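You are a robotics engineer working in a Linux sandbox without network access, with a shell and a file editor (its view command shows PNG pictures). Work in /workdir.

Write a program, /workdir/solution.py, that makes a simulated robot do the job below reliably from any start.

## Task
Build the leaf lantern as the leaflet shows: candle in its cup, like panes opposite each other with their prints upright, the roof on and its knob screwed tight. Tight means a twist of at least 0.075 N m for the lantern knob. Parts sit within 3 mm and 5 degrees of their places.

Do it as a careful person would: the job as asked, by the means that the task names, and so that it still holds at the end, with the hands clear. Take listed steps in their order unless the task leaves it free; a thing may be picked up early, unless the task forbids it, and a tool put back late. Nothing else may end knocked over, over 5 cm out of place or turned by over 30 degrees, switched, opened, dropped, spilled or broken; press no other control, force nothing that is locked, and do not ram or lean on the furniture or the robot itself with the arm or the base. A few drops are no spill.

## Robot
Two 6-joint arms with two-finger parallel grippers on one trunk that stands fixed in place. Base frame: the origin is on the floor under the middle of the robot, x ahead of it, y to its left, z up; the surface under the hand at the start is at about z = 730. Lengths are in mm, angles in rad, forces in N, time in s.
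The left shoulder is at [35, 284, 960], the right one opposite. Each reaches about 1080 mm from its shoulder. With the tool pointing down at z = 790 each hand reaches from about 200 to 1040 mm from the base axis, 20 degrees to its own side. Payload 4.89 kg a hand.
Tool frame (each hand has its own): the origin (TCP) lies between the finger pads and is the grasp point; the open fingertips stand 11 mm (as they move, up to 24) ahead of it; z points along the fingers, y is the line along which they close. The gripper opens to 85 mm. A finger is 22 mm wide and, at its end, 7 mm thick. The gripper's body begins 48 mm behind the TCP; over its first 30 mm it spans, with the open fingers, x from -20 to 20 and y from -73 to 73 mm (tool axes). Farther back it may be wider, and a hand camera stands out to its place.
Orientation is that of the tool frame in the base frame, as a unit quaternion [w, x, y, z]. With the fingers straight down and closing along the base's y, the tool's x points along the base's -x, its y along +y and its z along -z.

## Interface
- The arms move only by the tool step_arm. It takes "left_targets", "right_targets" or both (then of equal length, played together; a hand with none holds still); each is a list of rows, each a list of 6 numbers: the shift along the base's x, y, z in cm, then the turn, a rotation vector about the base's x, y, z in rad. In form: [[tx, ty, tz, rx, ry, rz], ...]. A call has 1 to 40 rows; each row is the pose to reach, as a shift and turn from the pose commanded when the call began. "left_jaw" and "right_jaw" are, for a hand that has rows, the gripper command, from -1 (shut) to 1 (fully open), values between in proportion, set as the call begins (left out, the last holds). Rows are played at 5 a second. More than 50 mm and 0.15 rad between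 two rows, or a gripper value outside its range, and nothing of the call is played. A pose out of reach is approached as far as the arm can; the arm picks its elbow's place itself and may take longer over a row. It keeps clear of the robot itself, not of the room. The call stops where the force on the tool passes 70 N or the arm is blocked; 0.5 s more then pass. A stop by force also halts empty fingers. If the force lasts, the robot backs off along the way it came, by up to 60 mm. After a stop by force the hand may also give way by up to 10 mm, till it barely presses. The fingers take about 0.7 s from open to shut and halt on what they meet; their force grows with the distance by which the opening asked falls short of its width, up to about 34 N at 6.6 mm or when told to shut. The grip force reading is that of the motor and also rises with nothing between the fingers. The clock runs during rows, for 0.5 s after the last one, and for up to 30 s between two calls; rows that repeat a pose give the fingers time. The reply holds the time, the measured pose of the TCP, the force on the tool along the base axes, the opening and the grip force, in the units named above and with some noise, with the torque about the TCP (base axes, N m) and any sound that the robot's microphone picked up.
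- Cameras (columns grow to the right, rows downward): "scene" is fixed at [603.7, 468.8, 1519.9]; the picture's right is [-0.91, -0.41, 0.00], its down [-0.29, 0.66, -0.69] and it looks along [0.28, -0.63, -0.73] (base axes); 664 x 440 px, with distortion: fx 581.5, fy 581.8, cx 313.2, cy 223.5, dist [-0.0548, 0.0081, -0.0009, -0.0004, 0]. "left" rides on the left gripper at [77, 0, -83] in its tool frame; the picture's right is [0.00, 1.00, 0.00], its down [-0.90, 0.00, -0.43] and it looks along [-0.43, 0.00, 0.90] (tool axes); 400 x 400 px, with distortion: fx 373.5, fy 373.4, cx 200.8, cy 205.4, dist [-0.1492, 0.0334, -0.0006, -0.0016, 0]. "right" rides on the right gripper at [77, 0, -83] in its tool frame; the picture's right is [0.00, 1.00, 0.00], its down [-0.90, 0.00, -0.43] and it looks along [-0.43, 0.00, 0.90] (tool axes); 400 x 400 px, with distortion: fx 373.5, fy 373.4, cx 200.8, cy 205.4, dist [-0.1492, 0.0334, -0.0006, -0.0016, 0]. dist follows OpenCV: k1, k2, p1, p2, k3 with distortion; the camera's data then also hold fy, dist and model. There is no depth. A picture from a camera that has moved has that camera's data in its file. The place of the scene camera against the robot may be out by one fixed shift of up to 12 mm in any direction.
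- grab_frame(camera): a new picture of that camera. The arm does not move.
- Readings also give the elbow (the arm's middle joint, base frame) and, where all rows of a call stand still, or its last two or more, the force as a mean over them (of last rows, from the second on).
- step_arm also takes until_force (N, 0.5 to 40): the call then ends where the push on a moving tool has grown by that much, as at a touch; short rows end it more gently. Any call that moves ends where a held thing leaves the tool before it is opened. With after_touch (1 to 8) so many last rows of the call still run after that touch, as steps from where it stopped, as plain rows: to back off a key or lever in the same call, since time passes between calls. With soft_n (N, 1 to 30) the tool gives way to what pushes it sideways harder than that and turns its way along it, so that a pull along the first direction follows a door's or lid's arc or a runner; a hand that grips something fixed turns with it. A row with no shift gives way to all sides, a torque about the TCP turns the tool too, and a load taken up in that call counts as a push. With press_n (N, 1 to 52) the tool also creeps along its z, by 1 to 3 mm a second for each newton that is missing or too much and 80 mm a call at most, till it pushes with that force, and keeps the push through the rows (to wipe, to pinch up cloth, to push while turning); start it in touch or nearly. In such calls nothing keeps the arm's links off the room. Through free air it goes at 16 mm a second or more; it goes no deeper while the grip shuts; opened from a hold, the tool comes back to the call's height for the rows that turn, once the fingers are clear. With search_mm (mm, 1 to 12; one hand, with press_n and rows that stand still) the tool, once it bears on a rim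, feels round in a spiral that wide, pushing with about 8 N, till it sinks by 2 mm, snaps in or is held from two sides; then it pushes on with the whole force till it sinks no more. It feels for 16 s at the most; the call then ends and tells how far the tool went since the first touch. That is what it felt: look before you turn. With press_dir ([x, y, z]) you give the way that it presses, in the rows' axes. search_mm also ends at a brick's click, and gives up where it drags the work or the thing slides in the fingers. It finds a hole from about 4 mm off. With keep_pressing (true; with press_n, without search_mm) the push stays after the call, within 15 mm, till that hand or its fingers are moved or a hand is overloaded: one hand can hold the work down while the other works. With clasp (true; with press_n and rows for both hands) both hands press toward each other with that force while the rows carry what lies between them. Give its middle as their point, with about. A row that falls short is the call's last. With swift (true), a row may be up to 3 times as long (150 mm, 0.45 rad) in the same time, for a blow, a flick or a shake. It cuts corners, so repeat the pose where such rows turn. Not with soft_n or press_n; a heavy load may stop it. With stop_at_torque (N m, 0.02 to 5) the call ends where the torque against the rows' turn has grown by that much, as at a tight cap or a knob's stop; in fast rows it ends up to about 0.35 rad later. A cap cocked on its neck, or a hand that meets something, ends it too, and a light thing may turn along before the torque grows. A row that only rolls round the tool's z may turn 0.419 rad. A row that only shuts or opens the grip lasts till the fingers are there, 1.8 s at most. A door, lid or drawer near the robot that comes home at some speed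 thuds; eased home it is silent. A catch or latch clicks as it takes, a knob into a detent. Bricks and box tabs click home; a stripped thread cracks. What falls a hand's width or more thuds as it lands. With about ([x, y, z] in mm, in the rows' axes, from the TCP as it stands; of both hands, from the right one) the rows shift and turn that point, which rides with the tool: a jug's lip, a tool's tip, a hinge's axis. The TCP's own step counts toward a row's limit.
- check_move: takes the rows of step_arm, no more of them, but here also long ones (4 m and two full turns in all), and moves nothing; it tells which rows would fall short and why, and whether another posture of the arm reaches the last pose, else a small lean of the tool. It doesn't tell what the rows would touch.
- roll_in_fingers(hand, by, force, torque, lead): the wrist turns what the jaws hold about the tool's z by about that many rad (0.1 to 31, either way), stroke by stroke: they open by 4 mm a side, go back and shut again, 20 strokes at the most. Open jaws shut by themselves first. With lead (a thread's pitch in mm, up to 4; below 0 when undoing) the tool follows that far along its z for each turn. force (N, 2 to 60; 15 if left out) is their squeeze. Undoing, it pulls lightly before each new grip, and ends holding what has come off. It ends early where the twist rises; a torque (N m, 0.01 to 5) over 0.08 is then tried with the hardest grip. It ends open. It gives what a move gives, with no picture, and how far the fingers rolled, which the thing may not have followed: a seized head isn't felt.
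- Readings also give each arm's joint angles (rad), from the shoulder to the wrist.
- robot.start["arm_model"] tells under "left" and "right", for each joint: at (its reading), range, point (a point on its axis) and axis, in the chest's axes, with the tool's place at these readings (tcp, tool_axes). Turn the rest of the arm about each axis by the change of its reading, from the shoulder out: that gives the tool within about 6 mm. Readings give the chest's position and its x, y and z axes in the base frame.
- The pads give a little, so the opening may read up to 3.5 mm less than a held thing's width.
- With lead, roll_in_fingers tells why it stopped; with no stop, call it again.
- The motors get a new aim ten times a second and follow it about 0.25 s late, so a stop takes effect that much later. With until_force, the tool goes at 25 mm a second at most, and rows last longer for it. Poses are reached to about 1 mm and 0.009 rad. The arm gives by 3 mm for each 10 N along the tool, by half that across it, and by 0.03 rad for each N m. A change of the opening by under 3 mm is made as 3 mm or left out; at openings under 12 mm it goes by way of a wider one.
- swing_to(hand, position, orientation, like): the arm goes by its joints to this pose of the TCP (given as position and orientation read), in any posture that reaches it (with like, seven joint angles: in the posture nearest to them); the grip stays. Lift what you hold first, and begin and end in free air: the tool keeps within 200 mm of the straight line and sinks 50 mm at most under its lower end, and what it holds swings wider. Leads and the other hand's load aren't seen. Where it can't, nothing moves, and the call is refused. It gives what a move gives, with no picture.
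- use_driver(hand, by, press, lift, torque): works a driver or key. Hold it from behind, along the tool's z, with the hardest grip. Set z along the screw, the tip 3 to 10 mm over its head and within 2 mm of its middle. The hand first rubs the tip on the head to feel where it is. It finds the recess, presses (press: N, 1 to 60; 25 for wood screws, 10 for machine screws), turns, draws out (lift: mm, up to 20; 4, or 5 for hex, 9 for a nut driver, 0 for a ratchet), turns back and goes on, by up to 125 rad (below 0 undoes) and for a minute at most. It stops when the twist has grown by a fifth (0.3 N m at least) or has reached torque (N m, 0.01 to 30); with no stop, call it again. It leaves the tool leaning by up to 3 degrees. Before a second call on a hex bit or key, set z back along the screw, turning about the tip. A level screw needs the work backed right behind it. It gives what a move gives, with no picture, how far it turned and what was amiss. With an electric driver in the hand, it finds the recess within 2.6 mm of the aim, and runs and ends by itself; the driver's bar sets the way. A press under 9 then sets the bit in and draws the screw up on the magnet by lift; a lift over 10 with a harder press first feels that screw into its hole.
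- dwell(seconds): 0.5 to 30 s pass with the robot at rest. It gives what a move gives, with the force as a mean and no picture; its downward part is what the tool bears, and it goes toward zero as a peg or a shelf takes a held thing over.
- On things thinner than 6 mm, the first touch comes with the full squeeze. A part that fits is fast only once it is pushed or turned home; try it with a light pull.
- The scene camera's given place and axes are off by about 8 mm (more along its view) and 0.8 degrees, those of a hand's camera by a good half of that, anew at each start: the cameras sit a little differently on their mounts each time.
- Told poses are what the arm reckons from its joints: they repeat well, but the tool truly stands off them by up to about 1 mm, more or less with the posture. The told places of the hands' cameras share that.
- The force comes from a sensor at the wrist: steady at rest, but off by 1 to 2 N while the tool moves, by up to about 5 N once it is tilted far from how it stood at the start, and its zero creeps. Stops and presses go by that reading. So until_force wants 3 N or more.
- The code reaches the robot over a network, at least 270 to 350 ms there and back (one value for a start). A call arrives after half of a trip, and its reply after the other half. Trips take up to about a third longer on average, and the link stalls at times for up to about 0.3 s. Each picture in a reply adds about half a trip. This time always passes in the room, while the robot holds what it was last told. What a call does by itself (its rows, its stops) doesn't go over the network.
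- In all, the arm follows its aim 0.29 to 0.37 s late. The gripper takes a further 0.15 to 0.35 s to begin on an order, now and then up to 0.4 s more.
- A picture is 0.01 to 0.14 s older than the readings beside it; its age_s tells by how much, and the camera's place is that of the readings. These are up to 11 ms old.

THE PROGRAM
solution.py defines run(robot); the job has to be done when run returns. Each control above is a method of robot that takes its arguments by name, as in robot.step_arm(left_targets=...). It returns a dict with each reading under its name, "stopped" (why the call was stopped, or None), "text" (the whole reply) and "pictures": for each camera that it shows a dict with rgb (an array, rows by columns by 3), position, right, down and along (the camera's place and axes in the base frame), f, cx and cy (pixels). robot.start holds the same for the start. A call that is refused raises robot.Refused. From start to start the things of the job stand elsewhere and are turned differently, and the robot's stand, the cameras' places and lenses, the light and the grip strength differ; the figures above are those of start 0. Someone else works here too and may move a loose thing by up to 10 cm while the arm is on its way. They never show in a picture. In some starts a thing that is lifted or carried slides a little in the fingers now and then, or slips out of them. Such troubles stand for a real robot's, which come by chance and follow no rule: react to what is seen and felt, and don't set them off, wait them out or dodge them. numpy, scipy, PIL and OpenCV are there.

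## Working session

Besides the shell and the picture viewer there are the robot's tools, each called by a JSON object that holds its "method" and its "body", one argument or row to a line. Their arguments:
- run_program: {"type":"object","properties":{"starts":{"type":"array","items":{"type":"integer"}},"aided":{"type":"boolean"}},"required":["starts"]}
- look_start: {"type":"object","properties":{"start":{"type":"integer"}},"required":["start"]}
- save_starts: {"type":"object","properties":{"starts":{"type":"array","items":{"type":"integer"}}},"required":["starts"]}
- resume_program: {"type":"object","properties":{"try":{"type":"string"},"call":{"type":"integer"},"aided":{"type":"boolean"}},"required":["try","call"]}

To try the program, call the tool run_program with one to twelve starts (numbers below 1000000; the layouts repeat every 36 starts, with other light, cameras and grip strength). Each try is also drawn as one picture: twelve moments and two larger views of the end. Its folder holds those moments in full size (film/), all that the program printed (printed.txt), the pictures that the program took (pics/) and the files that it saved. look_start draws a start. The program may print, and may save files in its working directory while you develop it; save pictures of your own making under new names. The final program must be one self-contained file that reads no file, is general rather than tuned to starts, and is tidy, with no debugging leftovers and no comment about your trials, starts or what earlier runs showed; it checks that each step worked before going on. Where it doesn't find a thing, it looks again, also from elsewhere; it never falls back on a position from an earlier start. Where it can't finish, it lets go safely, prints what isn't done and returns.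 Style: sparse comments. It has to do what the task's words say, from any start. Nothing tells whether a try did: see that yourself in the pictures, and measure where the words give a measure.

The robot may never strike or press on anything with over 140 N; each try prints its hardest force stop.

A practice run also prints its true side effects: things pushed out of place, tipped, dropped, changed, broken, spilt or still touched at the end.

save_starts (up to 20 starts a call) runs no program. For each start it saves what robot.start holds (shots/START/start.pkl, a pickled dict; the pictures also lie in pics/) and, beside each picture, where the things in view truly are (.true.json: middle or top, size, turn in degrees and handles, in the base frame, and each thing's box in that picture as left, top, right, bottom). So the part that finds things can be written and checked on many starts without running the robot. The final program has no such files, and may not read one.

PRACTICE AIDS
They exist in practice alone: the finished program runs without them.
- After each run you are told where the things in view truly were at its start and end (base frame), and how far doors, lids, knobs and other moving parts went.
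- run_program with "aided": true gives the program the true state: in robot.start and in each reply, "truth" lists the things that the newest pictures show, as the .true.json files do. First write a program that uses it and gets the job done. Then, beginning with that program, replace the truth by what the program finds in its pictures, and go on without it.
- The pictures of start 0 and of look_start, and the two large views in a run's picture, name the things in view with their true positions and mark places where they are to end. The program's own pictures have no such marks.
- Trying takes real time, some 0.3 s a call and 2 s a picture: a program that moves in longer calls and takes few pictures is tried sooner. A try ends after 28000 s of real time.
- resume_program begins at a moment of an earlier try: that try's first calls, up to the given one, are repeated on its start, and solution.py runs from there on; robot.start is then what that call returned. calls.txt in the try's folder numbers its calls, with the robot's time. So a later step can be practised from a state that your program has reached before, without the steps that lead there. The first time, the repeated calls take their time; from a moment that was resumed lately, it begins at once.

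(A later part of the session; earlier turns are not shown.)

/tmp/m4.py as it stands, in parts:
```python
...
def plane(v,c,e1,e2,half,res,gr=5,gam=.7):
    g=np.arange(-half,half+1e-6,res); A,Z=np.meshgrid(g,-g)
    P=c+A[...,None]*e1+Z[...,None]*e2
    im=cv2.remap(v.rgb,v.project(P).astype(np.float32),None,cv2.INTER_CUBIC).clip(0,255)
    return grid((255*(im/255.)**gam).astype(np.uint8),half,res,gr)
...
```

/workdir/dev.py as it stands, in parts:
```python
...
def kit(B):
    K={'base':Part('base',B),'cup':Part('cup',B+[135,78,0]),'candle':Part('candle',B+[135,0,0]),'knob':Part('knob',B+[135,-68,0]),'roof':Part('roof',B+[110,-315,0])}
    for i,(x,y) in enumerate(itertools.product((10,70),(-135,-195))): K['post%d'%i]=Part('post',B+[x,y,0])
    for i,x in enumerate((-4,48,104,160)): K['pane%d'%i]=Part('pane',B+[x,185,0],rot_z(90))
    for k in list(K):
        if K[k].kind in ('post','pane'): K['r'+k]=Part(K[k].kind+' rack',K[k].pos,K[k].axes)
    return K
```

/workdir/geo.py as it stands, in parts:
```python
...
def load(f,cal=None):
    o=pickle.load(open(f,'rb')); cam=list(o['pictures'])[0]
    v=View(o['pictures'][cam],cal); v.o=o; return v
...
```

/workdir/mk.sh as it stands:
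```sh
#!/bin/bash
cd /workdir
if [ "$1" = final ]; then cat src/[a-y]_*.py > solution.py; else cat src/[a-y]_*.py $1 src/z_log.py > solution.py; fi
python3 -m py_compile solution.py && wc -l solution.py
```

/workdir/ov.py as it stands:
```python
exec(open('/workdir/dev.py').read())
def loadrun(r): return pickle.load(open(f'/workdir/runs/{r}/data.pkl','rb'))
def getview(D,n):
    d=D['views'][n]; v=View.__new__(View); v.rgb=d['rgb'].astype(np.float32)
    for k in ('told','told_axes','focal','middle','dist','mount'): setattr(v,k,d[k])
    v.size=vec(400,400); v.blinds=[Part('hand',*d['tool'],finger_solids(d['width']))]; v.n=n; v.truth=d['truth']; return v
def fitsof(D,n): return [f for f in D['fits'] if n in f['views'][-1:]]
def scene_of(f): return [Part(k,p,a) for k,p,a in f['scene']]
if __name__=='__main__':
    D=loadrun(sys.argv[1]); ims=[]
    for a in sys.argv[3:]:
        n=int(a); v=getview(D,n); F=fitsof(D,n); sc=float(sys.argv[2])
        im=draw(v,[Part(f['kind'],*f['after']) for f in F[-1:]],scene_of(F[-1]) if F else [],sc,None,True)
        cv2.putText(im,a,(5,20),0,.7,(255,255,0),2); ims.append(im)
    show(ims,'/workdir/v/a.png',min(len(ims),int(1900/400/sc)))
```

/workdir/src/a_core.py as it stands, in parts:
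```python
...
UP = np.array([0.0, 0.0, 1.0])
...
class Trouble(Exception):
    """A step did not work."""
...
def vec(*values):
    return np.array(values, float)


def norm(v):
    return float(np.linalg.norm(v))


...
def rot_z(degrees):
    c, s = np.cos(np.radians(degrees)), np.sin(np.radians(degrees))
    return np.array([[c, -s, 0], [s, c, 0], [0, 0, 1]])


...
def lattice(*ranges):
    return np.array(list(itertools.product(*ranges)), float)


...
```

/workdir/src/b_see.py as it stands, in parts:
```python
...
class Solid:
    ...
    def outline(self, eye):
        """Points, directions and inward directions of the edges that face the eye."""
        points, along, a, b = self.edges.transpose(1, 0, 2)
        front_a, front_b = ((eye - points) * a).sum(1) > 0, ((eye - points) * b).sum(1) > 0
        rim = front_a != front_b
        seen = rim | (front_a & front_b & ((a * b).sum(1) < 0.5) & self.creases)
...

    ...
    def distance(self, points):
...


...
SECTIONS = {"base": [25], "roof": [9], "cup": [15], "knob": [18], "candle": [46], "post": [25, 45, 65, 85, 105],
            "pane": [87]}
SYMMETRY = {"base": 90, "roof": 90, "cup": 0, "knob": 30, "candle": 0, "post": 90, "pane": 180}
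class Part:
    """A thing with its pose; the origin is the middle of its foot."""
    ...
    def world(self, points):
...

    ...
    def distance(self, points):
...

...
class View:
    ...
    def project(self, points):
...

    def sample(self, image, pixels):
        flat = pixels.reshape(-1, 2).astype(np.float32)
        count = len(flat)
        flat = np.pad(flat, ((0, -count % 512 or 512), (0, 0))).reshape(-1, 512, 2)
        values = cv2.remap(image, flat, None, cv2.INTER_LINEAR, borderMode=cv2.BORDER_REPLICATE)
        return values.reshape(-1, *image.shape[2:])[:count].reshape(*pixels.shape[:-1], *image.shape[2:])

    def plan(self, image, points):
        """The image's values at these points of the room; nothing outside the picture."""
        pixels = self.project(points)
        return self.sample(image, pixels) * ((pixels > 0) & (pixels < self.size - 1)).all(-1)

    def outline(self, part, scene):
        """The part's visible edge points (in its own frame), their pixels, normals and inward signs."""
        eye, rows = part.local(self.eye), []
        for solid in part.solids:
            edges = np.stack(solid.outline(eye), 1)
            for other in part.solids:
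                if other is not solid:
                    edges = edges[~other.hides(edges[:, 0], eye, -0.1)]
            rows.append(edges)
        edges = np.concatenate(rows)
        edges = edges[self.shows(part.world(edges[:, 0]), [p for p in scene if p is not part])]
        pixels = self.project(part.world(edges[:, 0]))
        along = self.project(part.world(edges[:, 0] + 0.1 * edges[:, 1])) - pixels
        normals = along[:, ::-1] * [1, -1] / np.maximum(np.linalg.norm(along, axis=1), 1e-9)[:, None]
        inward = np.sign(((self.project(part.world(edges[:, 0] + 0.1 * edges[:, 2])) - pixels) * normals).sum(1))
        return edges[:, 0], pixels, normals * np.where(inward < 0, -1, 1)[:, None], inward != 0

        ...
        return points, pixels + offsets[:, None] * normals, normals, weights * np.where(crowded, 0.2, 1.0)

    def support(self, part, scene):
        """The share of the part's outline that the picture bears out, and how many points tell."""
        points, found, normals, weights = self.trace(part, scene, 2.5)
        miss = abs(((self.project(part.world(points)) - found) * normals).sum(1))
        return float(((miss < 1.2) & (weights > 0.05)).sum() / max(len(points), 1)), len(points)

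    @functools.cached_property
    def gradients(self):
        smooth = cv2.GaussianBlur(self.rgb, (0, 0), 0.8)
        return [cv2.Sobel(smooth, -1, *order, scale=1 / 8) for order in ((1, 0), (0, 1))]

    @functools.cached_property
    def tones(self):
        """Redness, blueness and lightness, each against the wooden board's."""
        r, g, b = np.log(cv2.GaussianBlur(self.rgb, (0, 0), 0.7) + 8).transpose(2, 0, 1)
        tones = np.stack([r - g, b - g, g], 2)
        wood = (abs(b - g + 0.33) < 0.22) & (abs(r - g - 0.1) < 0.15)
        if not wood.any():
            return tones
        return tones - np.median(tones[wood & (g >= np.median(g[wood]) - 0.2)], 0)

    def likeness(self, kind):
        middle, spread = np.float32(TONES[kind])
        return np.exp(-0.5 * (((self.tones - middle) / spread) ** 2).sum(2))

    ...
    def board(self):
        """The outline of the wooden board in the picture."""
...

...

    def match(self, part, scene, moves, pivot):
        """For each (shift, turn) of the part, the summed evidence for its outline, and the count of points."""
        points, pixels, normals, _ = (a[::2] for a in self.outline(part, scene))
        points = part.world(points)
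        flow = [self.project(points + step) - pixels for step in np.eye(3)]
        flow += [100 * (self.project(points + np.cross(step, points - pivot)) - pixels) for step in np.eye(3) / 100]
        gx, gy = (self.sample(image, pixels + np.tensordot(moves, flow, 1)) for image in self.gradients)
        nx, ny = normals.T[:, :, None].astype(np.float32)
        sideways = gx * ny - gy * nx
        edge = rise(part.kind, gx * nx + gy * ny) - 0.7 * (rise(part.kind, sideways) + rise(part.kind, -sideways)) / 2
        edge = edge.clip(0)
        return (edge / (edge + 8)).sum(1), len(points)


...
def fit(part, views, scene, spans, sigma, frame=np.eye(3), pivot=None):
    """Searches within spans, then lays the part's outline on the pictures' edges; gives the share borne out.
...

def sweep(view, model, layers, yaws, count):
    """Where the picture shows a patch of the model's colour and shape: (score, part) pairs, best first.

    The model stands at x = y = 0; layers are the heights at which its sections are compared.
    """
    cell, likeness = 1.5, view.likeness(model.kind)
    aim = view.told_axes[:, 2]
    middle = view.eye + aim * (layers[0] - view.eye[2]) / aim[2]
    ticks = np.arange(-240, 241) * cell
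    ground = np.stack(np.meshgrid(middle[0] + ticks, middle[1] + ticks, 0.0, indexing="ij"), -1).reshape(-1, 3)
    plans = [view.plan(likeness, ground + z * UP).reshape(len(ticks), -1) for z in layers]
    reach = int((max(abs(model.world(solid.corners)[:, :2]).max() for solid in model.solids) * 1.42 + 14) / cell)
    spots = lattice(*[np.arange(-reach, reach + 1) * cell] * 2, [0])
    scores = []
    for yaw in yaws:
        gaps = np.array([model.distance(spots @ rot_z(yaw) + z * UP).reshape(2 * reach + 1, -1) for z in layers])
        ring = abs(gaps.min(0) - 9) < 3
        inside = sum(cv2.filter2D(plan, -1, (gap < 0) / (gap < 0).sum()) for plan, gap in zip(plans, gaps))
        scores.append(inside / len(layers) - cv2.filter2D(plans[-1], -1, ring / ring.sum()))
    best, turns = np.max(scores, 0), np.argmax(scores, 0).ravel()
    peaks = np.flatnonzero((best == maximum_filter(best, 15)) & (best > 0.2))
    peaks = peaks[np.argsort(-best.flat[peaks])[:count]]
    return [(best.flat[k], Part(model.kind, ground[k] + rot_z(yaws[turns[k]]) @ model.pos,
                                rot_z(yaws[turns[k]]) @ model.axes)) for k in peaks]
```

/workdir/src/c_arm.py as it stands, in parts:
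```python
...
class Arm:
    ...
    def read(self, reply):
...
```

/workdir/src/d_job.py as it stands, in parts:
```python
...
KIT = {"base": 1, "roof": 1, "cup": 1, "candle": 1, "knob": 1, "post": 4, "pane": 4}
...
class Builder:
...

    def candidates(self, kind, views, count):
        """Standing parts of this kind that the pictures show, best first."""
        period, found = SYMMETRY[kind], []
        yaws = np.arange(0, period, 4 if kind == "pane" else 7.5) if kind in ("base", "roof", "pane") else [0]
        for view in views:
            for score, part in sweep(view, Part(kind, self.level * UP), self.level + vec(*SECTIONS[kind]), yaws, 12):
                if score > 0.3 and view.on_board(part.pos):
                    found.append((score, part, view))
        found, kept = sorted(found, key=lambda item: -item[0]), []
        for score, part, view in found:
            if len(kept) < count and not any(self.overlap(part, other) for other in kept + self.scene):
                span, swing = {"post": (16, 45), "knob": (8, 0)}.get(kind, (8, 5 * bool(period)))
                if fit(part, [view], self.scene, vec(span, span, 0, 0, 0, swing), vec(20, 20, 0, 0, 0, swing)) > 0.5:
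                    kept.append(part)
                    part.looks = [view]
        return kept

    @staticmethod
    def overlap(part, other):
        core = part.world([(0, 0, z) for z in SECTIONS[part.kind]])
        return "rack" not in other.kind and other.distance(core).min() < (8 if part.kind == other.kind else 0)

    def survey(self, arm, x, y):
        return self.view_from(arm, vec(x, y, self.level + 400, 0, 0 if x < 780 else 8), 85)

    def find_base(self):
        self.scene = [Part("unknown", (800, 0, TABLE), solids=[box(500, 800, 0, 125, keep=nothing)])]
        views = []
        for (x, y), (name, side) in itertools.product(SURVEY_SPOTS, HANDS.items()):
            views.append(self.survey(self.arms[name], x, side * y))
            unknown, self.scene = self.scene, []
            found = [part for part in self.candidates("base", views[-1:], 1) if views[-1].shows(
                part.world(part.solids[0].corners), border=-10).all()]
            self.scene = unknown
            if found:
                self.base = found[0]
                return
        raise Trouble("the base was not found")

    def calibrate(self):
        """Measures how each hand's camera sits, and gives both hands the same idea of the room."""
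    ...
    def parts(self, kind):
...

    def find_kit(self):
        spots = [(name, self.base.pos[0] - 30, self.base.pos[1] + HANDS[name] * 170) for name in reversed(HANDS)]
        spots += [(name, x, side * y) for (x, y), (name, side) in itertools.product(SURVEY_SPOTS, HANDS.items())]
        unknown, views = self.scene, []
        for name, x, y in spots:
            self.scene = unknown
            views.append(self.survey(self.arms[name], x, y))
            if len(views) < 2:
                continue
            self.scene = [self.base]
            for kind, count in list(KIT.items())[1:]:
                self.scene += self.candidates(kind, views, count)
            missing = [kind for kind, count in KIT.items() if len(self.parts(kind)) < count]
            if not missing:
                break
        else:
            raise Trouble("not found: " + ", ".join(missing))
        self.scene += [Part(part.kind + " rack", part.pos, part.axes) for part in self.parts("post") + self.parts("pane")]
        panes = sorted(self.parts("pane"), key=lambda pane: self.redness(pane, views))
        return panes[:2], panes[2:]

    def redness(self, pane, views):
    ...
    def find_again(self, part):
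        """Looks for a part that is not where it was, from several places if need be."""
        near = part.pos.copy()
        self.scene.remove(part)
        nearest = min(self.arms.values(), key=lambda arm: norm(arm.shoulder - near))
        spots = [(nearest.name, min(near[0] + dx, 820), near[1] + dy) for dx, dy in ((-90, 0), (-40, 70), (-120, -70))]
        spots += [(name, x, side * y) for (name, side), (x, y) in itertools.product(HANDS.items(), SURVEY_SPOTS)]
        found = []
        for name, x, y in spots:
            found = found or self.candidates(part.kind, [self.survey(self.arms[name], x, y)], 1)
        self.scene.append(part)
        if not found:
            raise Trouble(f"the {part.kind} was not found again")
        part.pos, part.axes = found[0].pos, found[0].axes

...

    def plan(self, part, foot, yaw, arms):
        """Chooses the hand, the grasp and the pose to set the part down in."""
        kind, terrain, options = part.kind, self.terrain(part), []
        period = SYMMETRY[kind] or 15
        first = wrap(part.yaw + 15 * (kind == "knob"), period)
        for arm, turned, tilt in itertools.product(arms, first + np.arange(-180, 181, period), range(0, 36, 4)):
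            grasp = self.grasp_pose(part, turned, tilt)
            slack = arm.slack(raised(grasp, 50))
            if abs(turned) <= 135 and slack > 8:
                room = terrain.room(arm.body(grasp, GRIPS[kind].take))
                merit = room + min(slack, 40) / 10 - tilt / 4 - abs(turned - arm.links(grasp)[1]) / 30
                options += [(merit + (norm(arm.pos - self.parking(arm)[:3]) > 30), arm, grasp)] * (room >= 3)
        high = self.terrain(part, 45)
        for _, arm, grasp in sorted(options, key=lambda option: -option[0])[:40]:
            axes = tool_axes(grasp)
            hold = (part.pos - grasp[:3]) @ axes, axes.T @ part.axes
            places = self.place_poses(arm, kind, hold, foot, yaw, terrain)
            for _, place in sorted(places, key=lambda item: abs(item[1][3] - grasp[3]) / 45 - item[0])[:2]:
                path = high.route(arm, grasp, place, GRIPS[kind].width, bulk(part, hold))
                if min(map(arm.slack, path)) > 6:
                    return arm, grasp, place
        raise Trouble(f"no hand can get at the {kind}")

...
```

```bash
cd /workdir && python3 - <<'E'
p='src/b_see.py'; s=open(p).read()
a=s.index("def sweep(")
s=s[:a]+'''CELL = 1.5
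GROUND = np.stack(np.meshgrid(np.arange(520, 1080, CELL), np.arange(-600, 600, CELL), 0.0, indexing="ij"), -1)[:, :, 0]


def agreement(views, kind, z):
    """How well the pictures agree on this kind's colour at each point of a level plane."""
    total = sum(view.plan(np.dstack([np.sqrt(view.likeness(kind)) * view.clear, view.clear]), GROUND + z * UP)
                for view in views)
    return (total[..., 0] / np.maximum(total[..., 1], min(len(views), 1.5))) ** 2


def board_outline(views, z, inside):
    """The outline of the wooden board that lies under the given point."""
    wood = np.max([agreement([view], "board", z) for view in views], 0) > 0.4
    patches = cv2.findContours(cv2.morphologyEx(np.uint8(wood), cv2.MORPH_OPEN, np.ones((5, 5))),
                               cv2.RETR_EXTERNAL, cv2.CHAIN_APPROX_SIMPLE)[0]
    if not patches:
        raise Trouble("the board was not found")
    patch = max(patches, key=cv2.contourArea)[:, 0]
    return cv2.convexHull(np.float32([*GROUND[patch[:, 1], patch[:, 0], :2], *inside]))


def sweep(views, model, layers, yaws):
    """Where the pictures show a patch of the model's colour and shape: (score, part) pairs, best first.

    The model stands at x = y = 0; layers are the heights at which its sections are compared.
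    """
    plans = [agreement(views, model.kind, z) for z in layers]
    reach = int((max(abs(model.world(solid.corners)[:, :2]).max() for solid in model.solids) * 1.42 + 14) / CELL)
    spots = lattice(*[np.arange(-reach, reach + 1) * CELL] * 2, [0])
    scores = []
    for yaw in yaws:
        gaps = np.array([model.distance(spots @ rot_z(yaw) + z * UP).reshape(2 * reach + 1, -1) for z in layers])
        ring = abs(gaps.min(0) - 9) < 3
        inside = sum(cv2.filter2D(plan, -1, (gap < 0) / (gap < 0).sum()) for plan, gap in zip(plans, gaps))
        scores.append(inside / len(layers) - cv2.filter2D(plans[-1], -1, ring / ring.sum()))
    best, turns = np.max(scores, 0), np.argmax(scores, 0)
    peaks = sorted(zip(*np.nonzero((best == maximum_filter(best, 15)) & (best > 0.2))), key=lambda k: -best[k])
    return [(best[k], Part(model.kind, GROUND[k] + rot_z(yaws[turns[k]]) @ model.pos,
                           rot_z(yaws[turns[k]]) @ model.axes)) for k in peaks]
'''
a=s.index("    @functools.cached_property\n    def board("); b=s.index("    def match(")
s=s[:a]+'''    @functools.cached_property
    def clear(self):
        """1 where the fingers leave the picture free, else 0."""
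        mask = np.ones(self.rgb.shape[:2], np.float32)
        for hand in self.blinds:
            for solid in hand.solids:
                cv2.fillConvexPoly(mask, cv2.convexHull(np.int32(self.project(hand.world(solid.corners)))), 0)
        return mask

'''+s[b:]
a=s.index("    def plan(self"); b=s.index("    def outline(self, part")
s=s[:a]+'''    def plan(self, image, points):
        """The image's values at these points of the room; nothing outside the picture."""
        return self.sample(image, self.project(points), cv2.BORDER_CONSTANT)

'''+s[b:]
s=s.replace("def sample(self, image, pixels):","def sample(self, image, pixels, border=cv2.BORDER_REPLICATE):").replace("borderMode=cv2.BORDER_REPLICATE","borderMode=border")
open(p,'w').write(s)

p='src/d_job.py'; s=open(p).read()
a=s.index("    def candidates("); b=s.index("    @staticmethod\n    def overlap")
s=s[:a]+'''    def candidates(self, kind, views, count):
        """Standing parts of this kind that the pictures show, best first."""
        period, kept = SYMMETRY[kind], []
        yaws = np.arange(0, period, 4 if kind == "pane" else 7.5) if kind in ("base", "roof", "pane") else [0]
        span, swing = {"post": (5, 45), "knob": (5, 0)}.get(kind, (6, 5 * bool(period)))
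        lean = 1.5 * (kind in ("post", "pane"))
        for score, part in sweep(views, Part(kind, self.level * UP), self.level + vec(*SECTIONS[kind]), yaws):
            if len(kept) < count and self.on_board(part) and not any(self.overlap(part, p) for p in kept + self.scene):
                top = part.world((0, 0, SECTIONS[kind][-1]))
                share = fit(part, views, self.scene, vec(span, span, 0, 0, 0, swing), vec(9, 9, 0, lean, lean, swing), pivot=top)
                kept += [part] * (share > 0.5)
        return kept

    def on_board(self, part):
        return cv2.pointPolygonTest(self.board, tuple(part.pos[:2]), True) > -3

'''+s[b:]
s=s.replace('''            unknown, self.scene = self.scene, []
''','''            unknown, self.scene, self.board = self.scene, [], board_outline(views[-1:], self.level, [])
''')
s=s.replace('''        spots = [(name, self.base.pos[0] - 30, self.base.pos[1] + HANDS[name] * 170) for name in reversed(HANDS)]
''','''        spots = [(name, self.base.pos[0] + x, self.base.pos[1] + HANDS[name] * y)
                 for name in reversed(HANDS) for x, y in ((-70, 130), (10, 230))]
''')
s=s.replace('''            if len(views) < 2:
                continue
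            self.scene = [self.base]
''','''            if len(views) < 4:
                continue
            self.scene, self.board = [self.base], board_outline(views, self.level, [self.base.pos[:2]])
''')
s=s.replace('''        found = []
        for name, x, y in spots:
            found = found or self.candidates(part.kind, [self.survey(self.arms[name], x, y)], 1)
''','''        found, views = [], []
        for name, x, y in spots:
            if not found:
                views.append(self.survey(self.arms[name], x, y))
                found = len(views) > 1 and self.candidates(part.kind, views, 1)
''')
open(p,'w').write(s)
E
cat > src/dev_survey.py <<'E'


def run(robot):
    b = Builder(robot); b.find_base(); b.calibrate(); b.find_kit()
E
./mk.sh; python3 - <<'E'
exec(open('/workdir/ov.py').read().split("if __name__")[0])
D=loadrun('017_start12'); V=[getview(D,n) for n in (32,35)]
class Rb: start=pickle.load(open('/workdir/shots/3/start.pkl','rb'))
b=Builder(Rb); b.board=board_outline(V,741,[]); print(b.board[:,0].round().tolist())
for k,c in KIT.items():
    t=time.time(); f=b.candidates(k,V,c); b.scene+=f; print(k,[p.pos[:2].round().tolist() for p in f],round(time.time()-t,1))
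E
```

```text
1137 solution.py
[[652.0, 87.0], [654.0, -309.0], [655.0, -381.0], [912.0, -381.0], [967.0, -380.0], [968.0, -378.0], [970.0, 15.0], [970.0, 298.0], [968.0, 351.0], [942.0, 430.0], [940.0, 432.0], [928.0, 434.0], [836.0, 434.0], [775.0, 432.0], [736.0, 430.0], [673.0, 404.0], [668.0, 399.0], [666.0, 394.0], [655.0, 336.0], [654.0, 315.0], [652.0, 108.0]]
base [[741.0, 26.0]] 0.5
roof [[852.0, -288.0]] 0.6
cup [[876.0, 105.0]] 0.1
candle [[876.0, 27.0]] 0.1
knob [[876.0, -41.0]] 0.1
post [[817.0, -167.0], [754.0, -110.0], [816.0, -108.0], [740.0, -168.0]] 0.8
pane [[927.0, -49.0], [739.0, 212.0], [788.0, 208.0], [849.0, 213.0]] 1.5
```

```bash
cd /workdir && python3 - <<'E'
import json,glob,collections
L=collections.defaultdict(list)
for s in range(36):
    B=None
    for f in glob.glob(f'shots/{s}/**/*.true.json',recursive=True):
        T=json.load(open(f)); T=T if isinstance(T,list) else list(T.values())[0]
        for t in T:
            if 'lantern base' in t['name']: B=tuple(t.get('centre',t.get('middle'))[:2])
    L[B].append(s)
for k,v in L.items(): print(k,v)
E
./mk.sh src/dev_survey.py
```

```text
1141 solution.pyTraceback (most recent call last):
  File "<stdin>", line 7, in <module>
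TypeError: 'float' object is not iterable
```

```bash
cd /workdir && f=$(find shots/3 -name "*.true.json" | head -1); echo $f; head -c 400 $f; python3 - <<'E'
import json,glob,collections
L=collections.defaultdict(list)
for s in range(36):
    B=None
    for f in glob.glob(f'shots/{s}/**/*.true.json',recursive=True):
        T=json.load(open(f)); T=[v for v in T.values() if isinstance(v,list) and v and isinstance(v[0],dict)]
        for t in sum(T,[]):
            if 'lantern base' in t['name']: B=tuple(t.get('centre',t.get('middle'))[:2])
    L[B].append(s)
print()
for k,v in L.items(): print(k,v)
E
```

```text
shots/3/pics/000_scene.true.json
{"time_s": 0.0, "things": [{"name": "lantern cup", "centre": [877.0, 103.0, 751.0], "size": [47.0, 47.0, 20.0], "yaw": -90.0, "tilt": 0, "foot_top_z": [741.0, 761.0], "box": [193, 304, 226, 335]}, {"name": "battery candle", "centre": [877.0, 25.0, 772.0], "size": [40.0, 40.0, 63.0], "yaw": -90.0, "tilt": 0, "foot_top_z": [741.0, 804.0], "box": [214, 259, 241, 298]}, {"name": "grooved post", "centr
(742.0, -75.0) [0, 1]
(742.0, 75.0) [2, 9, 14]
(742.0, 25.0) [3, 5, 6, 7, 12, 17, 19, 21, 25, 26, 27, 29, 30, 31, 32, 33, 34, 35]
(742.0, -25.0) [4, 10, 15]
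None [8, 13, 18, 20, 22, 23, 24, 28]
(792.0, 75.0) [11, 16]
```

{"method": "run_program", "body": {
  "starts": [12,8,2,17,18,20,22,28],
  "aided": true
}}

```text
start 12: the program ran to its end; ended at 94 s after 39 calls; force stops 0; side effects: none; picture: runs/018_start12/film.png
truly, at the start (base frame, mm): lantern cup middle [877.0, 103.0, 751.0], turned -90.0 degrees; battery candle middle [877.0, 25.0, 772.0], turned -90.0 degrees; grooved post middle [752.0, -110.0, 796.0], turned -90.0 degrees; grooved post middle [752.0, -170.0, 796.0], turned -90.0 degrees; grooved post middle [812.0, -110.0, 796.0], turned -90.0 degrees; grooved post middle [812.0, -170.0, 796.0], turned -90.0 degrees; fern pane middle [738.0, 210.0, 785.0], turned -90.0 degrees; fern pane middle [902.0, 210.0, 785.0], turned -90.0 degrees; berry pane middle [790.0, 210.0, 785.0], turned -90.0 degrees; berry pane middle [846.0, 210.0, 785.0], turned -90.0 degrees; lantern roof middle [852.0, -290.0, 772.0], turned -90.0 degrees; lantern knob middle [877.0, -43.0, 755.0], turned -90.0 degrees; slate lantern base middle [742.0, 25.0, 757.0], turned -90.0 degrees
truly, at the end (base frame, mm): lantern cup middle [877.0, 103.0, 751.0], turned -90.0 degrees; battery candle middle [877.0, 25.0, 772.0], turned -90.0 degrees; grooved post middle [752.0, -110.0, 796.0], turned -90.0 degrees; grooved post middle [752.0, -170.0, 796.0], turned -90.0 degrees; grooved post middle [812.0, -110.0, 796.0], turned -90.0 degrees; grooved post middle [812.0, -170.0, 796.0], turned -90.0 degrees; fern pane middle [738.0, 210.0, 785.0], turned -90.0 degrees; fern pane middle [902.0, 210.0, 785.0], turned -90.0 degrees; berry pane middle [790.0, 210.0, 785.0], turned -90.0 degrees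; berry pane middle [846.0, 210.0, 785.0], turned -90.0 degrees; lantern roof middle [852.0, -290.0, 772.0], turned -90.0 degrees; lantern knob middle [877.0, -43.0, 755.0], turned -90.0 degrees

start 8: the program ran to its end; ended at 86 s after 37 calls; force stops 0; side effects: none; picture: runs/018_start8/film.png
truly, at the start (base frame, mm): lantern cup middle [927.0, 103.0, 751.0], turned -90.0 degrees; battery candle middle [927.0, 25.0, 772.0], turned -90.0 degrees; grooved post middle [802.0, -110.0, 796.0], turned -90.0 degrees; grooved post middle [802.0, -170.0, 796.0], turned -90.0 degrees; grooved post middle [862.0, -110.0, 796.0], turned -90.0 degrees; grooved post middle [862.0, -170.0, 796.0], turned -90.0 degrees; fern pane middle [788.0, 210.0, 785.0], turned -90.0 degrees; fern pane middle [952.0, 210.0, 785.0], turned -90.0 degrees; berry pane middle [840.0, 210.0, 785.0], turned -90.0 degrees; berry pane middle [896.0, 210.0, 785.0], turned -90.0 degrees; lantern roof middle [902.0, -290.0, 772.0], turned -90.0 degrees; lantern knob middle [927.0, -43.0, 755.0], turned -90.0 degrees
truly, at the end (base frame, mm): lantern cup middle [927.0, 103.0, 751.0], turned -90.0 degrees; battery candle middle [927.0, 25.0, 772.0], turned -90.0 degrees; grooved post middle [802.0, -110.0, 796.0], turned -90.0 degrees; grooved post middle [802.0, -170.0, 796.0], turned -90.0 degrees; grooved post middle [862.0, -110.0, 796.0], turned -90.0 degrees; grooved post middle [862.0, -170.0, 796.0], turned -90.0 degrees; fern pane middle [788.0, 210.0, 785.0], turned -90.0 degrees; fern pane middle [952.0, 210.0, 785.0], turned -90.0 degrees; berry pane middle [840.0, 210.0, 785.0], turned -90.0 degrees; berry pane middle [896.0, 210.0, 785.0],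 turned -90.0 degrees; lantern roof middle [902.0, -290.0, 772.0], turned -90.0 degrees; lantern knob middle [927.0, -43.0, 755.0], turned -90.0 degrees

start 2: the program ran to its end; ended at 88 s after 37 calls; force stops 0; side effects: none; picture: runs/018_start2/film.png
truly, at the start (base frame, mm): lantern cup middle [877.0, 153.0, 751.0], turned -90.0 degrees; battery candle middle [877.0, 75.0, 772.0], turned -90.0 degrees; grooved post middle [752.0, -60.0, 796.0], turned -90.0 degrees; grooved post middle [752.0, -120.0, 796.0], turned -90.0 degrees; grooved post middle [812.0, -60.0, 796.0], turned -90.0 degrees; grooved post middle [812.0, -120.0, 796.0], turned -90.0 degrees; fern pane middle [738.0, 260.0, 785.0], turned -90.0 degrees; fern pane middle [902.0, 260.0, 785.0], turned -90.0 degrees; berry pane middle [790.0, 260.0, 785.0], turned -90.0 degrees; berry pane middle [846.0, 260.0, 785.0], turned -90.0 degrees; lantern roof middle [852.0, -240.0, 772.0], turned -90.0 degrees; lantern knob middle [877.0, 7.0, 755.0], turned -90.0 degrees; slate lantern base middle [742.0, 75.0, 757.0], turned -90.0 degrees; lantern board middle [812.0, 75.0, 744.0], turned -90.0 degrees
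truly, at the end (base frame, mm): lantern cup middle [877.0, 153.0, 751.0], turned -90.0 degrees; battery candle middle [877.0, 75.0, 772.0], turned -90.0 degrees; grooved post middle [752.0, -60.0, 796.0], turned -90.0 degrees; grooved post middle [752.0, -120.0, 796.0], turned -90.0 degrees; grooved post middle [812.0, -60.0, 796.0], turned -90.0 degrees; grooved post middle [812.0, -120.0, 796.0], turned -90.0 degrees; fern pane middle [738.0, 260.0, 785.0], turned -90.0 degrees; fern pane middle [902.0, 260.0, 785.0], turned -90.0 degrees; berry pane middle [790.0, 260.0, 785.0], turned -90.0 degrees; berry pane middle [846.0, 260.0, 785.0], turned -90.0 degrees; lantern roof middle [852.0, -240.0, 772.0], turned -90.0 degrees; lantern knob middle [877.0, 7.0, 755.0], turned -90.0 degrees

start 17: the program ran to its end; ended at 91 s after 37 calls; force stops 0; side effects: none; picture: runs/018_start17/film.png
truly, at the start (base frame, mm): lantern cup middle [877.0, 103.0, 751.0], turned -90.0 degrees; battery candle middle [877.0, 25.0, 772.0], turned -90.0 degrees; grooved post middle [752.0, -110.0, 796.0], turned -90.0 degrees; grooved post middle [752.0, -170.0, 796.0], turned -90.0 degrees; grooved post middle [812.0, -110.0, 796.0], turned -90.0 degrees; grooved post middle [812.0, -170.0, 796.0], turned -90.0 degrees; fern pane middle [738.0, 210.0, 785.0], turned -90.0 degrees; fern pane middle [902.0, 210.0, 785.0], turned -90.0 degrees; berry pane middle [790.0, 210.0, 785.0], turned -90.0 degrees; berry pane middle [846.0, 210.0, 785.0], turned -90.0 degrees; lantern roof middle [852.0, -290.0, 772.0], turned -90.0 degrees; lantern knob middle [877.0, -43.0, 755.0], turned -90.0 degrees; slate lantern base middle [742.0, 25.0, 757.0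], turned -90.0 degrees; lantern board middle [812.0, 25.0, 744.0], turned -90.0 degrees
truly, at the end (base frame, mm): lantern cup middle [877.0, 103.0, 751.0], turned -90.0 degrees; battery candle middle [877.0, 25.0, 772.0], turned -90.0 degrees; grooved post middle [752.0, -110.0, 796.0], turned -90.0 degrees; grooved post middle [752.0, -170.0, 796.0], turned -90.0 degrees; grooved post middle [812.0, -110.0, 796.0], turned -90.0 degrees; grooved post middle [812.0, -170.0, 796.0], turned -90.0 degrees; fern pane middle [738.0, 210.0, 785.0], turned -90.0 degrees; fern pane middle [902.0, 210.0, 785.0], turned -90.0 degrees; berry pane middle [790.0, 210.0, 785.0], turned -90.0 degrees; berry pane middle [846.0, 210.0, 785.0], turned -90.0 degrees; lantern roof middle [852.0, -290.0, 772.0], turned -90.0 degrees; lantern knob middle [877.0, -43.0, 755.0], turned -90.0 degrees; bud posy middle [752.0, 708.0, 806.0], turned -90.0 degrees

start 18: the program ran to its end; ended at 87 s after 37 calls; force stops 0; side effects: none; picture: runs/018_start18/film.png
truly, at the start (base frame, mm): lantern cup middle [927.0, 153.0, 751.0], turned -90.0 degrees; battery candle middle [927.0, 75.0, 772.0], turned -90.0 degrees; grooved post middle [802.0, -60.0, 796.0], turned -90.0 degrees; grooved post middle [802.0, -120.0, 796.0], turned -90.0 degrees; grooved post middle [862.0, -60.0, 796.0], turned -90.0 degrees; grooved post middle [862.0, -120.0, 796.0], turned -90.0 degrees; fern pane middle [788.0, 260.0, 785.0], turned -90.0 degrees; fern pane middle [952.0, 260.0, 785.0], turned -90.0 degrees; berry pane middle [840.0, 260.0, 785.0], turned -90.0 degrees; berry pane middle [896.0, 260.0, 785.0], turned -90.0 degrees; lantern roof middle [902.0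, -240.0, 772.0], turned -90.0 degrees; lantern knob middle [927.0, 7.0, 755.0], turned -90.0 degrees
truly, at the end (base frame, mm): lantern cup middle [927.0, 153.0, 751.0], turned -90.0 degrees; battery candle middle [927.0, 75.0, 772.0], turned -90.0 degrees; grooved post middle [802.0, -60.0, 796.0], turned -90.0 degrees; grooved post middle [802.0, -120.0, 796.0], turned -90.0 degrees; grooved post middle [862.0, -60.0, 796.0], turned -90.0 degrees; grooved post middle [862.0, -120.0, 796.0], turned -90.0 degrees; fern pane middle [788.0, 260.0, 785.0], turned -90.0 degrees; fern pane middle [952.0, 260.0, 785.0], turned -90.0 degrees; berry pane middle [840.0, 260.0, 785.0], turned -90.0 degrees; berry pane middle [896.0, 260.0, 785.0], turned -90.0 degrees; lantern roof middle [902.0, -240.0, 772.0], turned -90.0 degrees; lantern knob middle [927.0, 7.0, 755.0], turned -90.0 degrees

start 20: the program ran to its end; ended at 91 s after 37 calls; force stops 0; side effects: none; picture: runs/018_start20/film.png
truly, at the start (base frame, mm): lantern cup middle [927.0, 153.0, 751.0], turned -90.0 degrees; battery candle middle [927.0, 75.0, 772.0], turned -90.0 degrees; grooved post middle [802.0, -60.0, 796.0], turned -90.0 degrees; grooved post middle [802.0, -120.0, 796.0], turned -90.0 degrees; grooved post middle [862.0, -60.0, 796.0], turned -90.0 degrees; grooved post middle [862.0, -120.0, 796.0], turned -90.0 degrees; fern pane middle [788.0, 260.0, 785.0], turned -90.0 degrees; fern pane middle [952.0, 260.0, 785.0], turned -90.0 degrees; berry pane middle [840.0, 260.0, 785.0], turned -90.0 degrees; berry pane middle [896.0, 260.0, 785.0], turned -90.0 degrees; lantern roof middle [902.0, -240.0, 772.0], turned -90.0 degrees; lantern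 knob middle [927.0, 7.0, 755.0], turned -90.0 degrees; bud posy middle [802.0, 758.0, 806.0], turned -90.0 degrees
truly, at the end (base frame, mm): lantern cup middle [927.0, 153.0, 751.0], turned -90.0 degrees; battery candle middle [927.0, 75.0, 772.0], turned -90.0 degrees; grooved post middle [802.0, -60.0, 796.0], turned -90.0 degrees; grooved post middle [802.0, -120.0, 796.0], turned -90.0 degrees; grooved post middle [862.0, -60.0, 796.0], turned -90.0 degrees; grooved post middle [862.0, -120.0, 796.0], turned -90.0 degrees; fern pane middle [788.0, 260.0, 785.0], turned -90.0 degrees; fern pane middle [952.0, 260.0, 785.0], turned -90.0 degrees; berry pane middle [840.0, 260.0, 785.0], turned -90.0 degrees; berry pane middle [896.0, 260.0, 785.0], turned -90.0 degrees; lantern roof middle [902.0, -240.0, 772.0], turned -90.0 degrees; lantern knob middle [927.0, 7.0, 755.0], turned -90.0 degrees

start 22: the program ran to its end; ended at 89 s after 37 calls; force stops 0; side effects: none; picture: runs/018_start22/film.png
truly, at the start (base frame, mm): lantern cup middle [927.0, 153.0, 751.0], turned -90.0 degrees; battery candle middle [927.0, 75.0, 772.0], turned -90.0 degrees; grooved post middle [802.0, -60.0, 796.0], turned -90.0 degrees; grooved post middle [802.0, -120.0, 796.0], turned -90.0 degrees; grooved post middle [862.0, -60.0, 796.0], turned -90.0 degrees; grooved post middle [862.0, -120.0, 796.0], turned -90.0 degrees; fern pane middle [788.0, 260.0, 785.0], turned -90.0 degrees; fern pane middle [952.0, 260.0, 785.0], turned -90.0 degrees; berry pane middle [840.0, 260.0, 785.0], turned -90.0 degrees; berry pane middle [896.0, 260.0, 785.0], turned -90.0 degrees; lantern roof middle [902.0, -240.0, 772.0], turned -90.0 degrees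; lantern knob middle [927.0, 7.0, 755.0], turned -90.0 degrees; bud posy middle [802.0, 758.0, 806.0], turned -90.0 degrees
truly, at the end (base frame, mm): lantern cup middle [927.0, 153.0, 751.0], turned -90.0 degrees; battery candle middle [927.0, 75.0, 772.0], turned -90.0 degrees; grooved post middle [802.0, -60.0, 796.0], turned -90.0 degrees; grooved post middle [802.0, -120.0, 796.0], turned -90.0 degrees; grooved post middle [862.0, -60.0, 796.0], turned -90.0 degrees; grooved post middle [862.0, -120.0, 796.0], turned -90.0 degrees; fern pane middle [788.0, 260.0, 785.0], turned -90.0 degrees; fern pane middle [952.0, 260.0, 785.0], turned -90.0 degrees; berry pane middle [840.0, 260.0, 785.0], turned -90.0 degrees; berry pane middle [896.0, 260.0, 785.0], turned -90.0 degrees; lantern roof middle [902.0, -240.0, 772.0], turned -90.0 degrees; lantern knob middle [927.0, 7.0, 755.0], turned -90.0 degrees

start 28: the program ran to its end; ended at 87 s after 37 calls; force stops 0; side effects: none; picture: runs/018_start28/film.png
truly, at the start (base frame, mm): lantern cup middle [877.0, 103.0, 751.0], turned -90.0 degrees; battery candle middle [877.0, 25.0, 772.0], turned -90.0 degrees; grooved post middle [752.0, -110.0, 796.0], turned -90.0 degrees; grooved post middle [752.0, -170.0, 796.0], turned -90.0 degrees; grooved post middle [812.0, -110.0, 796.0], turned -90.0 degrees; grooved post middle [812.0, -170.0, 796.0], turned -90.0 degrees; fern pane middle [738.0, 210.0, 785.0], turned -90.0 degrees; fern pane middle [902.0, 210.0, 785.0], turned -90.0 degrees; berry pane middle [790.0, 210.0, 785.0], turned -90.0 degrees; berry pane middle [846.0, 210.0, 785.0], turned -90.0 degrees; lantern roof middle [852.0, -290.0, 772.0], turned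 -90.0 degrees; lantern knob middle [877.0, -43.0, 755.0], turned -90.0 degrees; bud posy middle [752.0, 708.0, 806.0], turned -90.0 degrees
truly, at the end (base frame, mm): lantern cup middle [877.0, 103.0, 751.0], turned -90.0 degrees; battery candle middle [877.0, 25.0, 772.0], turned -90.0 degrees; grooved post middle [752.0, -110.0, 796.0], turned -90.0 degrees; grooved post middle [752.0, -170.0, 796.0], turned -90.0 degrees; grooved post middle [812.0, -110.0, 796.0], turned -90.0 degrees; grooved post middle [812.0, -170.0, 796.0], turned -90.0 degrees; fern pane middle [738.0, 210.0, 785.0], turned -90.0 degrees; fern pane middle [902.0, 210.0, 785.0], turned -90.0 degrees; berry pane middle [790.0, 210.0, 785.0], turned -90.0 degrees; berry pane middle [846.0, 210.0, 785.0], turned -90.0 degrees; lantern roof middle [852.0, -290.0, 772.0], turned -90.0 degrees; lantern knob middle [877.0, -43.0, 755.0], turned -90.0 degrees; bud posy middle [752.0, 708.0, 806.0], turned -90.0 degrees
```

```bash
cd /workdir && cat > /tmp/s3.py <<'E'
exec(open('/workdir/ov.py').read().split("if __name__")[0])
class Rb: start=pickle.load(open('/workdir/shots/3/start.pkl','rb'))
BB={12:(742,25),8:(792,25),2:(742,75),17:(742,25),18:(792,75),20:(792,75),22:(792,75),28:(742,25)}
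def test(s,gain=1,verbose=False):
    D=loadrun(f'018_start{s}'); V=[getview(D,n) for n in sorted(D['views'])[-4:]]
    for v in V: v.rgb=np.clip(v.rgb*gain,0,255).round()
    lvl=D['fits'][-1]['after'][0][2]; K=kit(vec(*BB[s],lvl))
    b=Builder(Rb); b.level=lvl; b.scene=[K['base']]; b.board=board_outline(V,lvl,[K['base'].pos[:2]]); o=[]
    for k,c in list(KIT.items())[1:]:
        true=np.array([p.pos[:2] for p in K.values() if p.kind==k])
        yaws=np.arange(0,SYMMETRY[k],4 if k=='pane' else 7.5) if k in('roof','pane') else [0]
        S=[(sc,np.linalg.norm(true-p.pos[:2],axis=1).min()) for sc,p in sweep(V,Part(k,lvl*UP),lvl+vec(*SECTIONS[k]),yaws) if b.on_board(p) and not any(b.overlap(p,q) for q in b.scene)]
        f=b.candidates(k,V,c); b.scene+=f
        e=max([np.linalg.norm(true-p.pos[:2],axis=1).min() for p in f],default=-1)
        good=[x for x,d in S if d<9]; bad=[x for x,d in S if d>=9]
        sh=min([np.average(*np.transpose([v.support(p,b.scene) for v in V])[:1],weights=np.transpose([v.support(p,b.scene) for v in V])[1]) for p in f],default=0)
        o.append(f"{k} {len(f)} e{e:.1f} {min(good[:c],default=0):.2f}/{max(bad,default=0):.2f} s{sh:.2f}")
    P=b.parts('pane'); red=[round(b.redness(p,V),2) for p in sorted(P,key=lambda p:p.pos[0])]
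    print(s,gain,' | '.join(o),*red)
if __name__=='__main__':
    for s in BB: test(s)
    test(12,1.12); test(8,1.2); test(2,0.6)
E
python3 /tmp/s3.py
```

```text
12 1 roof 1 e1.9 0.75/0.00 s0.86 | cup 1 e2.1 0.55/0.00 s0.99 | candle 1 e2.3 0.49/0.00 s0.85 | knob 1 e2.3 0.45/0.00 s0.97 | post 4 e4.7 0.43/0.21 s0.62 | pane 4 e3.9 0.42/0.35 s0.59 -0.0 0.24 0.21 -0.03
8 1 roof 1 e0.6 0.74/0.00 s0.90 | cup 1 e1.2 0.64/0.20 s0.99 | candle 1 e1.3 0.69/0.26 s0.92 | knob 1 e1.1 0.50/0.00 s0.98 | post 4 e7.0 0.46/0.47 s0.58 | pane 4 e2.2 0.72/0.45 s0.86 -0.11 0.17 0.21 -0.13
2 1 roof 1 e1.4 0.72/0.00 s0.77 | cup 1 e1.0 0.66/0.00 s0.88 | candle 1 e2.1 0.75/0.00 s0.78 | knob 1 e2.5 0.50/0.00 s0.91 | post 4 e2.3 0.50/0.00 s0.74 | pane 4 e1.7 0.71/0.37 s0.78 -0.12 0.16 0.2 -0.14
17 1 roof 1 e2.0 0.71/0.00 s0.81 | cup 1 e1.7 0.66/0.00 s0.98 | candle 1 e1.7 0.75/0.00 s0.84 | knob 1 e2.1 0.48/0.00 s0.97 | post 4 e3.2 0.50/0.00 s0.74 | pane 4 e2.5 0.64/0.41 s0.73 -0.1 0.17 0.18 -0.13
18 1 roof 1 e0.7 0.78/0.00 s0.91 | cup 1 e1.5 0.62/0.21 s0.98 | candle 1 e1.5 0.76/0.00 s0.92 | knob 1 e1.2 0.53/0.00 s0.97 | post 4 e6.0 0.43/0.45 s0.61 | pane 4 e1.3 0.66/0.36 s0.80 -0.13 0.16 0.19 -0.15
20 1 roof 1 e0.3 0.74/0.00 s0.89 | cup 1 e0.8 0.62/0.21 s0.94 | candle 1 e1.3 0.76/0.00 s0.86 | knob 1 e0.9 0.52/0.00 s0.91 | post 4 e4.7 0.47/0.47 s0.63 | pane 4 e3.3 0.66/0.48 s0.78 -0.11 0.16 0.19 -0.14
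22 1 roof 1 e0.7 0.75/0.00 s0.90 | cup 1 e0.8 0.62/0.21 s1.00 | candle 1 e0.9 0.68/0.00 s0.90 | knob 1 e0.7 0.52/0.00 s0.95 | post 4 e7.1 0.45/0.46 s0.60 | pane 4 e1.4 0.68/0.44 s0.91 -0.12 0.16 0.2 -0.14
28 1 roof 1 e1.4 0.77/0.00 s0.83 | cup 1 e0.6 0.65/0.00 s0.88 | candle 1 e0.3 0.72/0.25 s0.88 | knob 1 e0.4 0.51/0.00 s0.88 | post 4 e4.8 0.49/0.00 s0.81 | pane 4 e1.2 0.67/0.37 s0.78 -0.13 0.15 0.18 -0.14
12 1.12 roof 1 e1.9 0.74/0.00 s0.86 | cup 1 e1.9 0.56/0.00 s0.99 | candle 1 e2.4 0.41/0.00 s0.82 | knob 1 e2.3 0.44/0.00 s0.97 | post 4 e4.7 0.43/0.00 s0.63 | pane 4 e344.5 0.37/0.35 s0.53 0.0 0.19 0.16 -0.18
8 1.2 roof 1 e0.6 0.73/0.00 s0.91 | cup 1 e1.1 0.56/0.00 s0.99 | candle 1 e1.0 0.42/0.00 s0.93 | knob 1 e1.1 0.43/0.00 s0.97 | post 4 e6.8 0.42/0.45 s0.65 | pane 4 e347.5 0.34/0.40 s0.57 -0.02 0.28 -0.05 -0.14
2 0.6 roof 1 e1.4 0.76/0.00 s0.76 | cup 1 e1.0 0.67/0.00 s0.87 | candle 1 e2.1 0.76/0.00 s0.79 | knob 1 e2.5 0.51/0.00 s0.92 | post 4 e2.3 0.49/0.00 s0.72 | pane 4 e1.7 0.71/0.38 s0.78 -0.11 0.16 0.19 -0.14
```

```bash
cd /workdir && python3 - <<'E'
p='src/b_see.py'; s=open(p).read()
s=s.replace("min(len(views), 1.5))) ** 2","min(len(views), 2))) ** 2")
s=s.replace('''        return np.exp(-0.5 * (((self.tones - middle) / spread) ** 2).sum(2))''','''        glare = (self.rgb.min(2) > 245) & (kind in ("candle", "pane"))
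        return np.maximum(np.exp(-0.5 * (((self.tones - middle) / spread) ** 2).sum(2)), glare)''')
open(p,'w').write(s)
p='src/d_job.py'; s=open(p).read()
s=s.replace('''{"post": (5, 45), "knob": (5, 0)}''','''{"post": (14, 45), "knob": (6, 0)}''').replace('''lean = 1.5 * (kind in ("post", "pane"))
        for score''','''lean = 1.5 * (kind == "pane")
        for score''')
open(p,'w').write(s)
E
python3 /tmp/s3.py
```

```text
12 1 roof 1 e1.9 0.75/0.00 s0.86 | cup 1 e2.1 0.55/0.00 s0.99 | candle 1 e2.3 0.81/0.30 s0.85 | knob 1 e2.3 0.45/0.00 s0.97 | post 4 e1.9 0.43/0.21 s0.83 | pane 4 e4.2 0.72/0.35 s0.57 -0.0 0.24 0.21 -0.03
8 1 roof 1 e0.6 0.74/0.00 s0.90 | cup 1 e1.2 0.64/0.20 s0.99 | candle 1 e1.3 0.82/0.26 s0.92 | knob 1 e1.1 0.50/0.00 s0.98 | post 4 e1.0 0.46/0.47 s0.82 | pane 4 e2.2 0.75/0.45 s0.86 -0.11 0.17 0.21 -0.13
2 1 roof 1 e1.4 0.71/0.00 s0.77 | cup 1 e1.0 0.66/0.00 s0.88 | candle 1 e2.1 0.76/0.00 s0.78 | knob 1 e2.5 0.50/0.00 s0.91 | post 4 e2.0 0.50/0.00 s0.71 | pane 4 e1.7 0.71/0.37 s0.78 -0.12 0.16 0.2 -0.14
17 1 roof 1 e2.0 0.71/0.00 s0.81 | cup 1 e1.7 0.66/0.00 s0.98 | candle 1 e1.7 0.77/0.00 s0.84 | knob 1 e2.1 0.48/0.00 s0.97 | post 4 e1.8 0.50/0.00 s0.75 | pane 4 e2.5 0.65/0.41 s0.73 -0.1 0.17 0.18 -0.13
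18 1 roof 1 e0.8 0.77/0.00 s0.91 | cup 1 e1.5 0.62/0.21 s0.98 | candle 1 e1.5 0.76/0.00 s0.92 | knob 1 e1.2 0.53/0.00 s0.97 | post 4 e1.1 0.43/0.45 s0.83 | pane 4 e1.3 0.66/0.36 s0.80 -0.13 0.16 0.19 -0.15
20 1 roof 1 e0.3 0.74/0.00 s0.89 | cup 1 e0.8 0.62/0.21 s0.94 | candle 1 e1.3 0.78/0.00 s0.86 | knob 1 e0.9 0.52/0.00 s0.91 | post 4 e0.6 0.47/0.47 s0.83 | pane 4 e3.3 0.66/0.48 s0.78 -0.11 0.16 0.19 -0.14
22 1 roof 1 e0.7 0.75/0.00 s0.90 | cup 1 e0.8 0.62/0.21 s1.00 | candle 1 e0.9 0.76/0.00 s0.90 | knob 1 e0.7 0.52/0.00 s0.95 | post 4 e1.2 0.45/0.46 s0.80 | pane 4 e1.4 0.68/0.44 s0.91 -0.12 0.16 0.2 -0.14
28 1 roof 1 e1.4 0.77/0.00 s0.83 | cup 1 e0.6 0.65/0.00 s0.88 | candle 1 e0.3 0.79/0.25 s0.88 | knob 1 e0.4 0.51/0.00 s0.88 | post 4 e1.6 0.49/0.00 s0.77 | pane 4 e1.2 0.67/0.37 s0.78 -0.13 0.15 0.18 -0.14
12 1.12 roof 1 e1.9 0.74/0.00 s0.86 | cup 1 e1.9 0.56/0.00 s0.99 | candle 1 e2.4 0.82/0.33 s0.82 | knob 1 e2.3 0.44/0.00 s0.97 | post 4 e1.9 0.43/0.00 s0.83 | pane 4 e5.0 0.84/0.39 s0.57 -0.0 0.21 0.16 -0.02
8 1.2 roof 1 e0.6 0.73/0.00 s0.91 | cup 1 e1.1 0.56/0.00 s0.99 | candle 1 e1.0 0.82/0.38 s0.93 | knob 1 e1.1 0.43/0.00 s0.97 | post 4 e1.0 0.42/0.45 s0.82 | pane 4 e1.8 0.71/0.59 s0.71 -0.02 0.26 0.28 -0.05
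2 0.6 roof 1 e1.4 0.76/0.00 s0.76 | cup 1 e1.0 0.67/0.00 s0.87 | candle 1 e2.1 0.76/0.00 s0.79 | knob 1 e2.5 0.51/0.00 s0.92 | post 4 e2.0 0.49/0.00 s0.67 | pane 4 e1.7 0.71/0.38 s0.78 -0.11 0.16 0.19 -0.14
```

```bash
cd /workdir && ./mk.sh
```

```text
1138 solution.py
```

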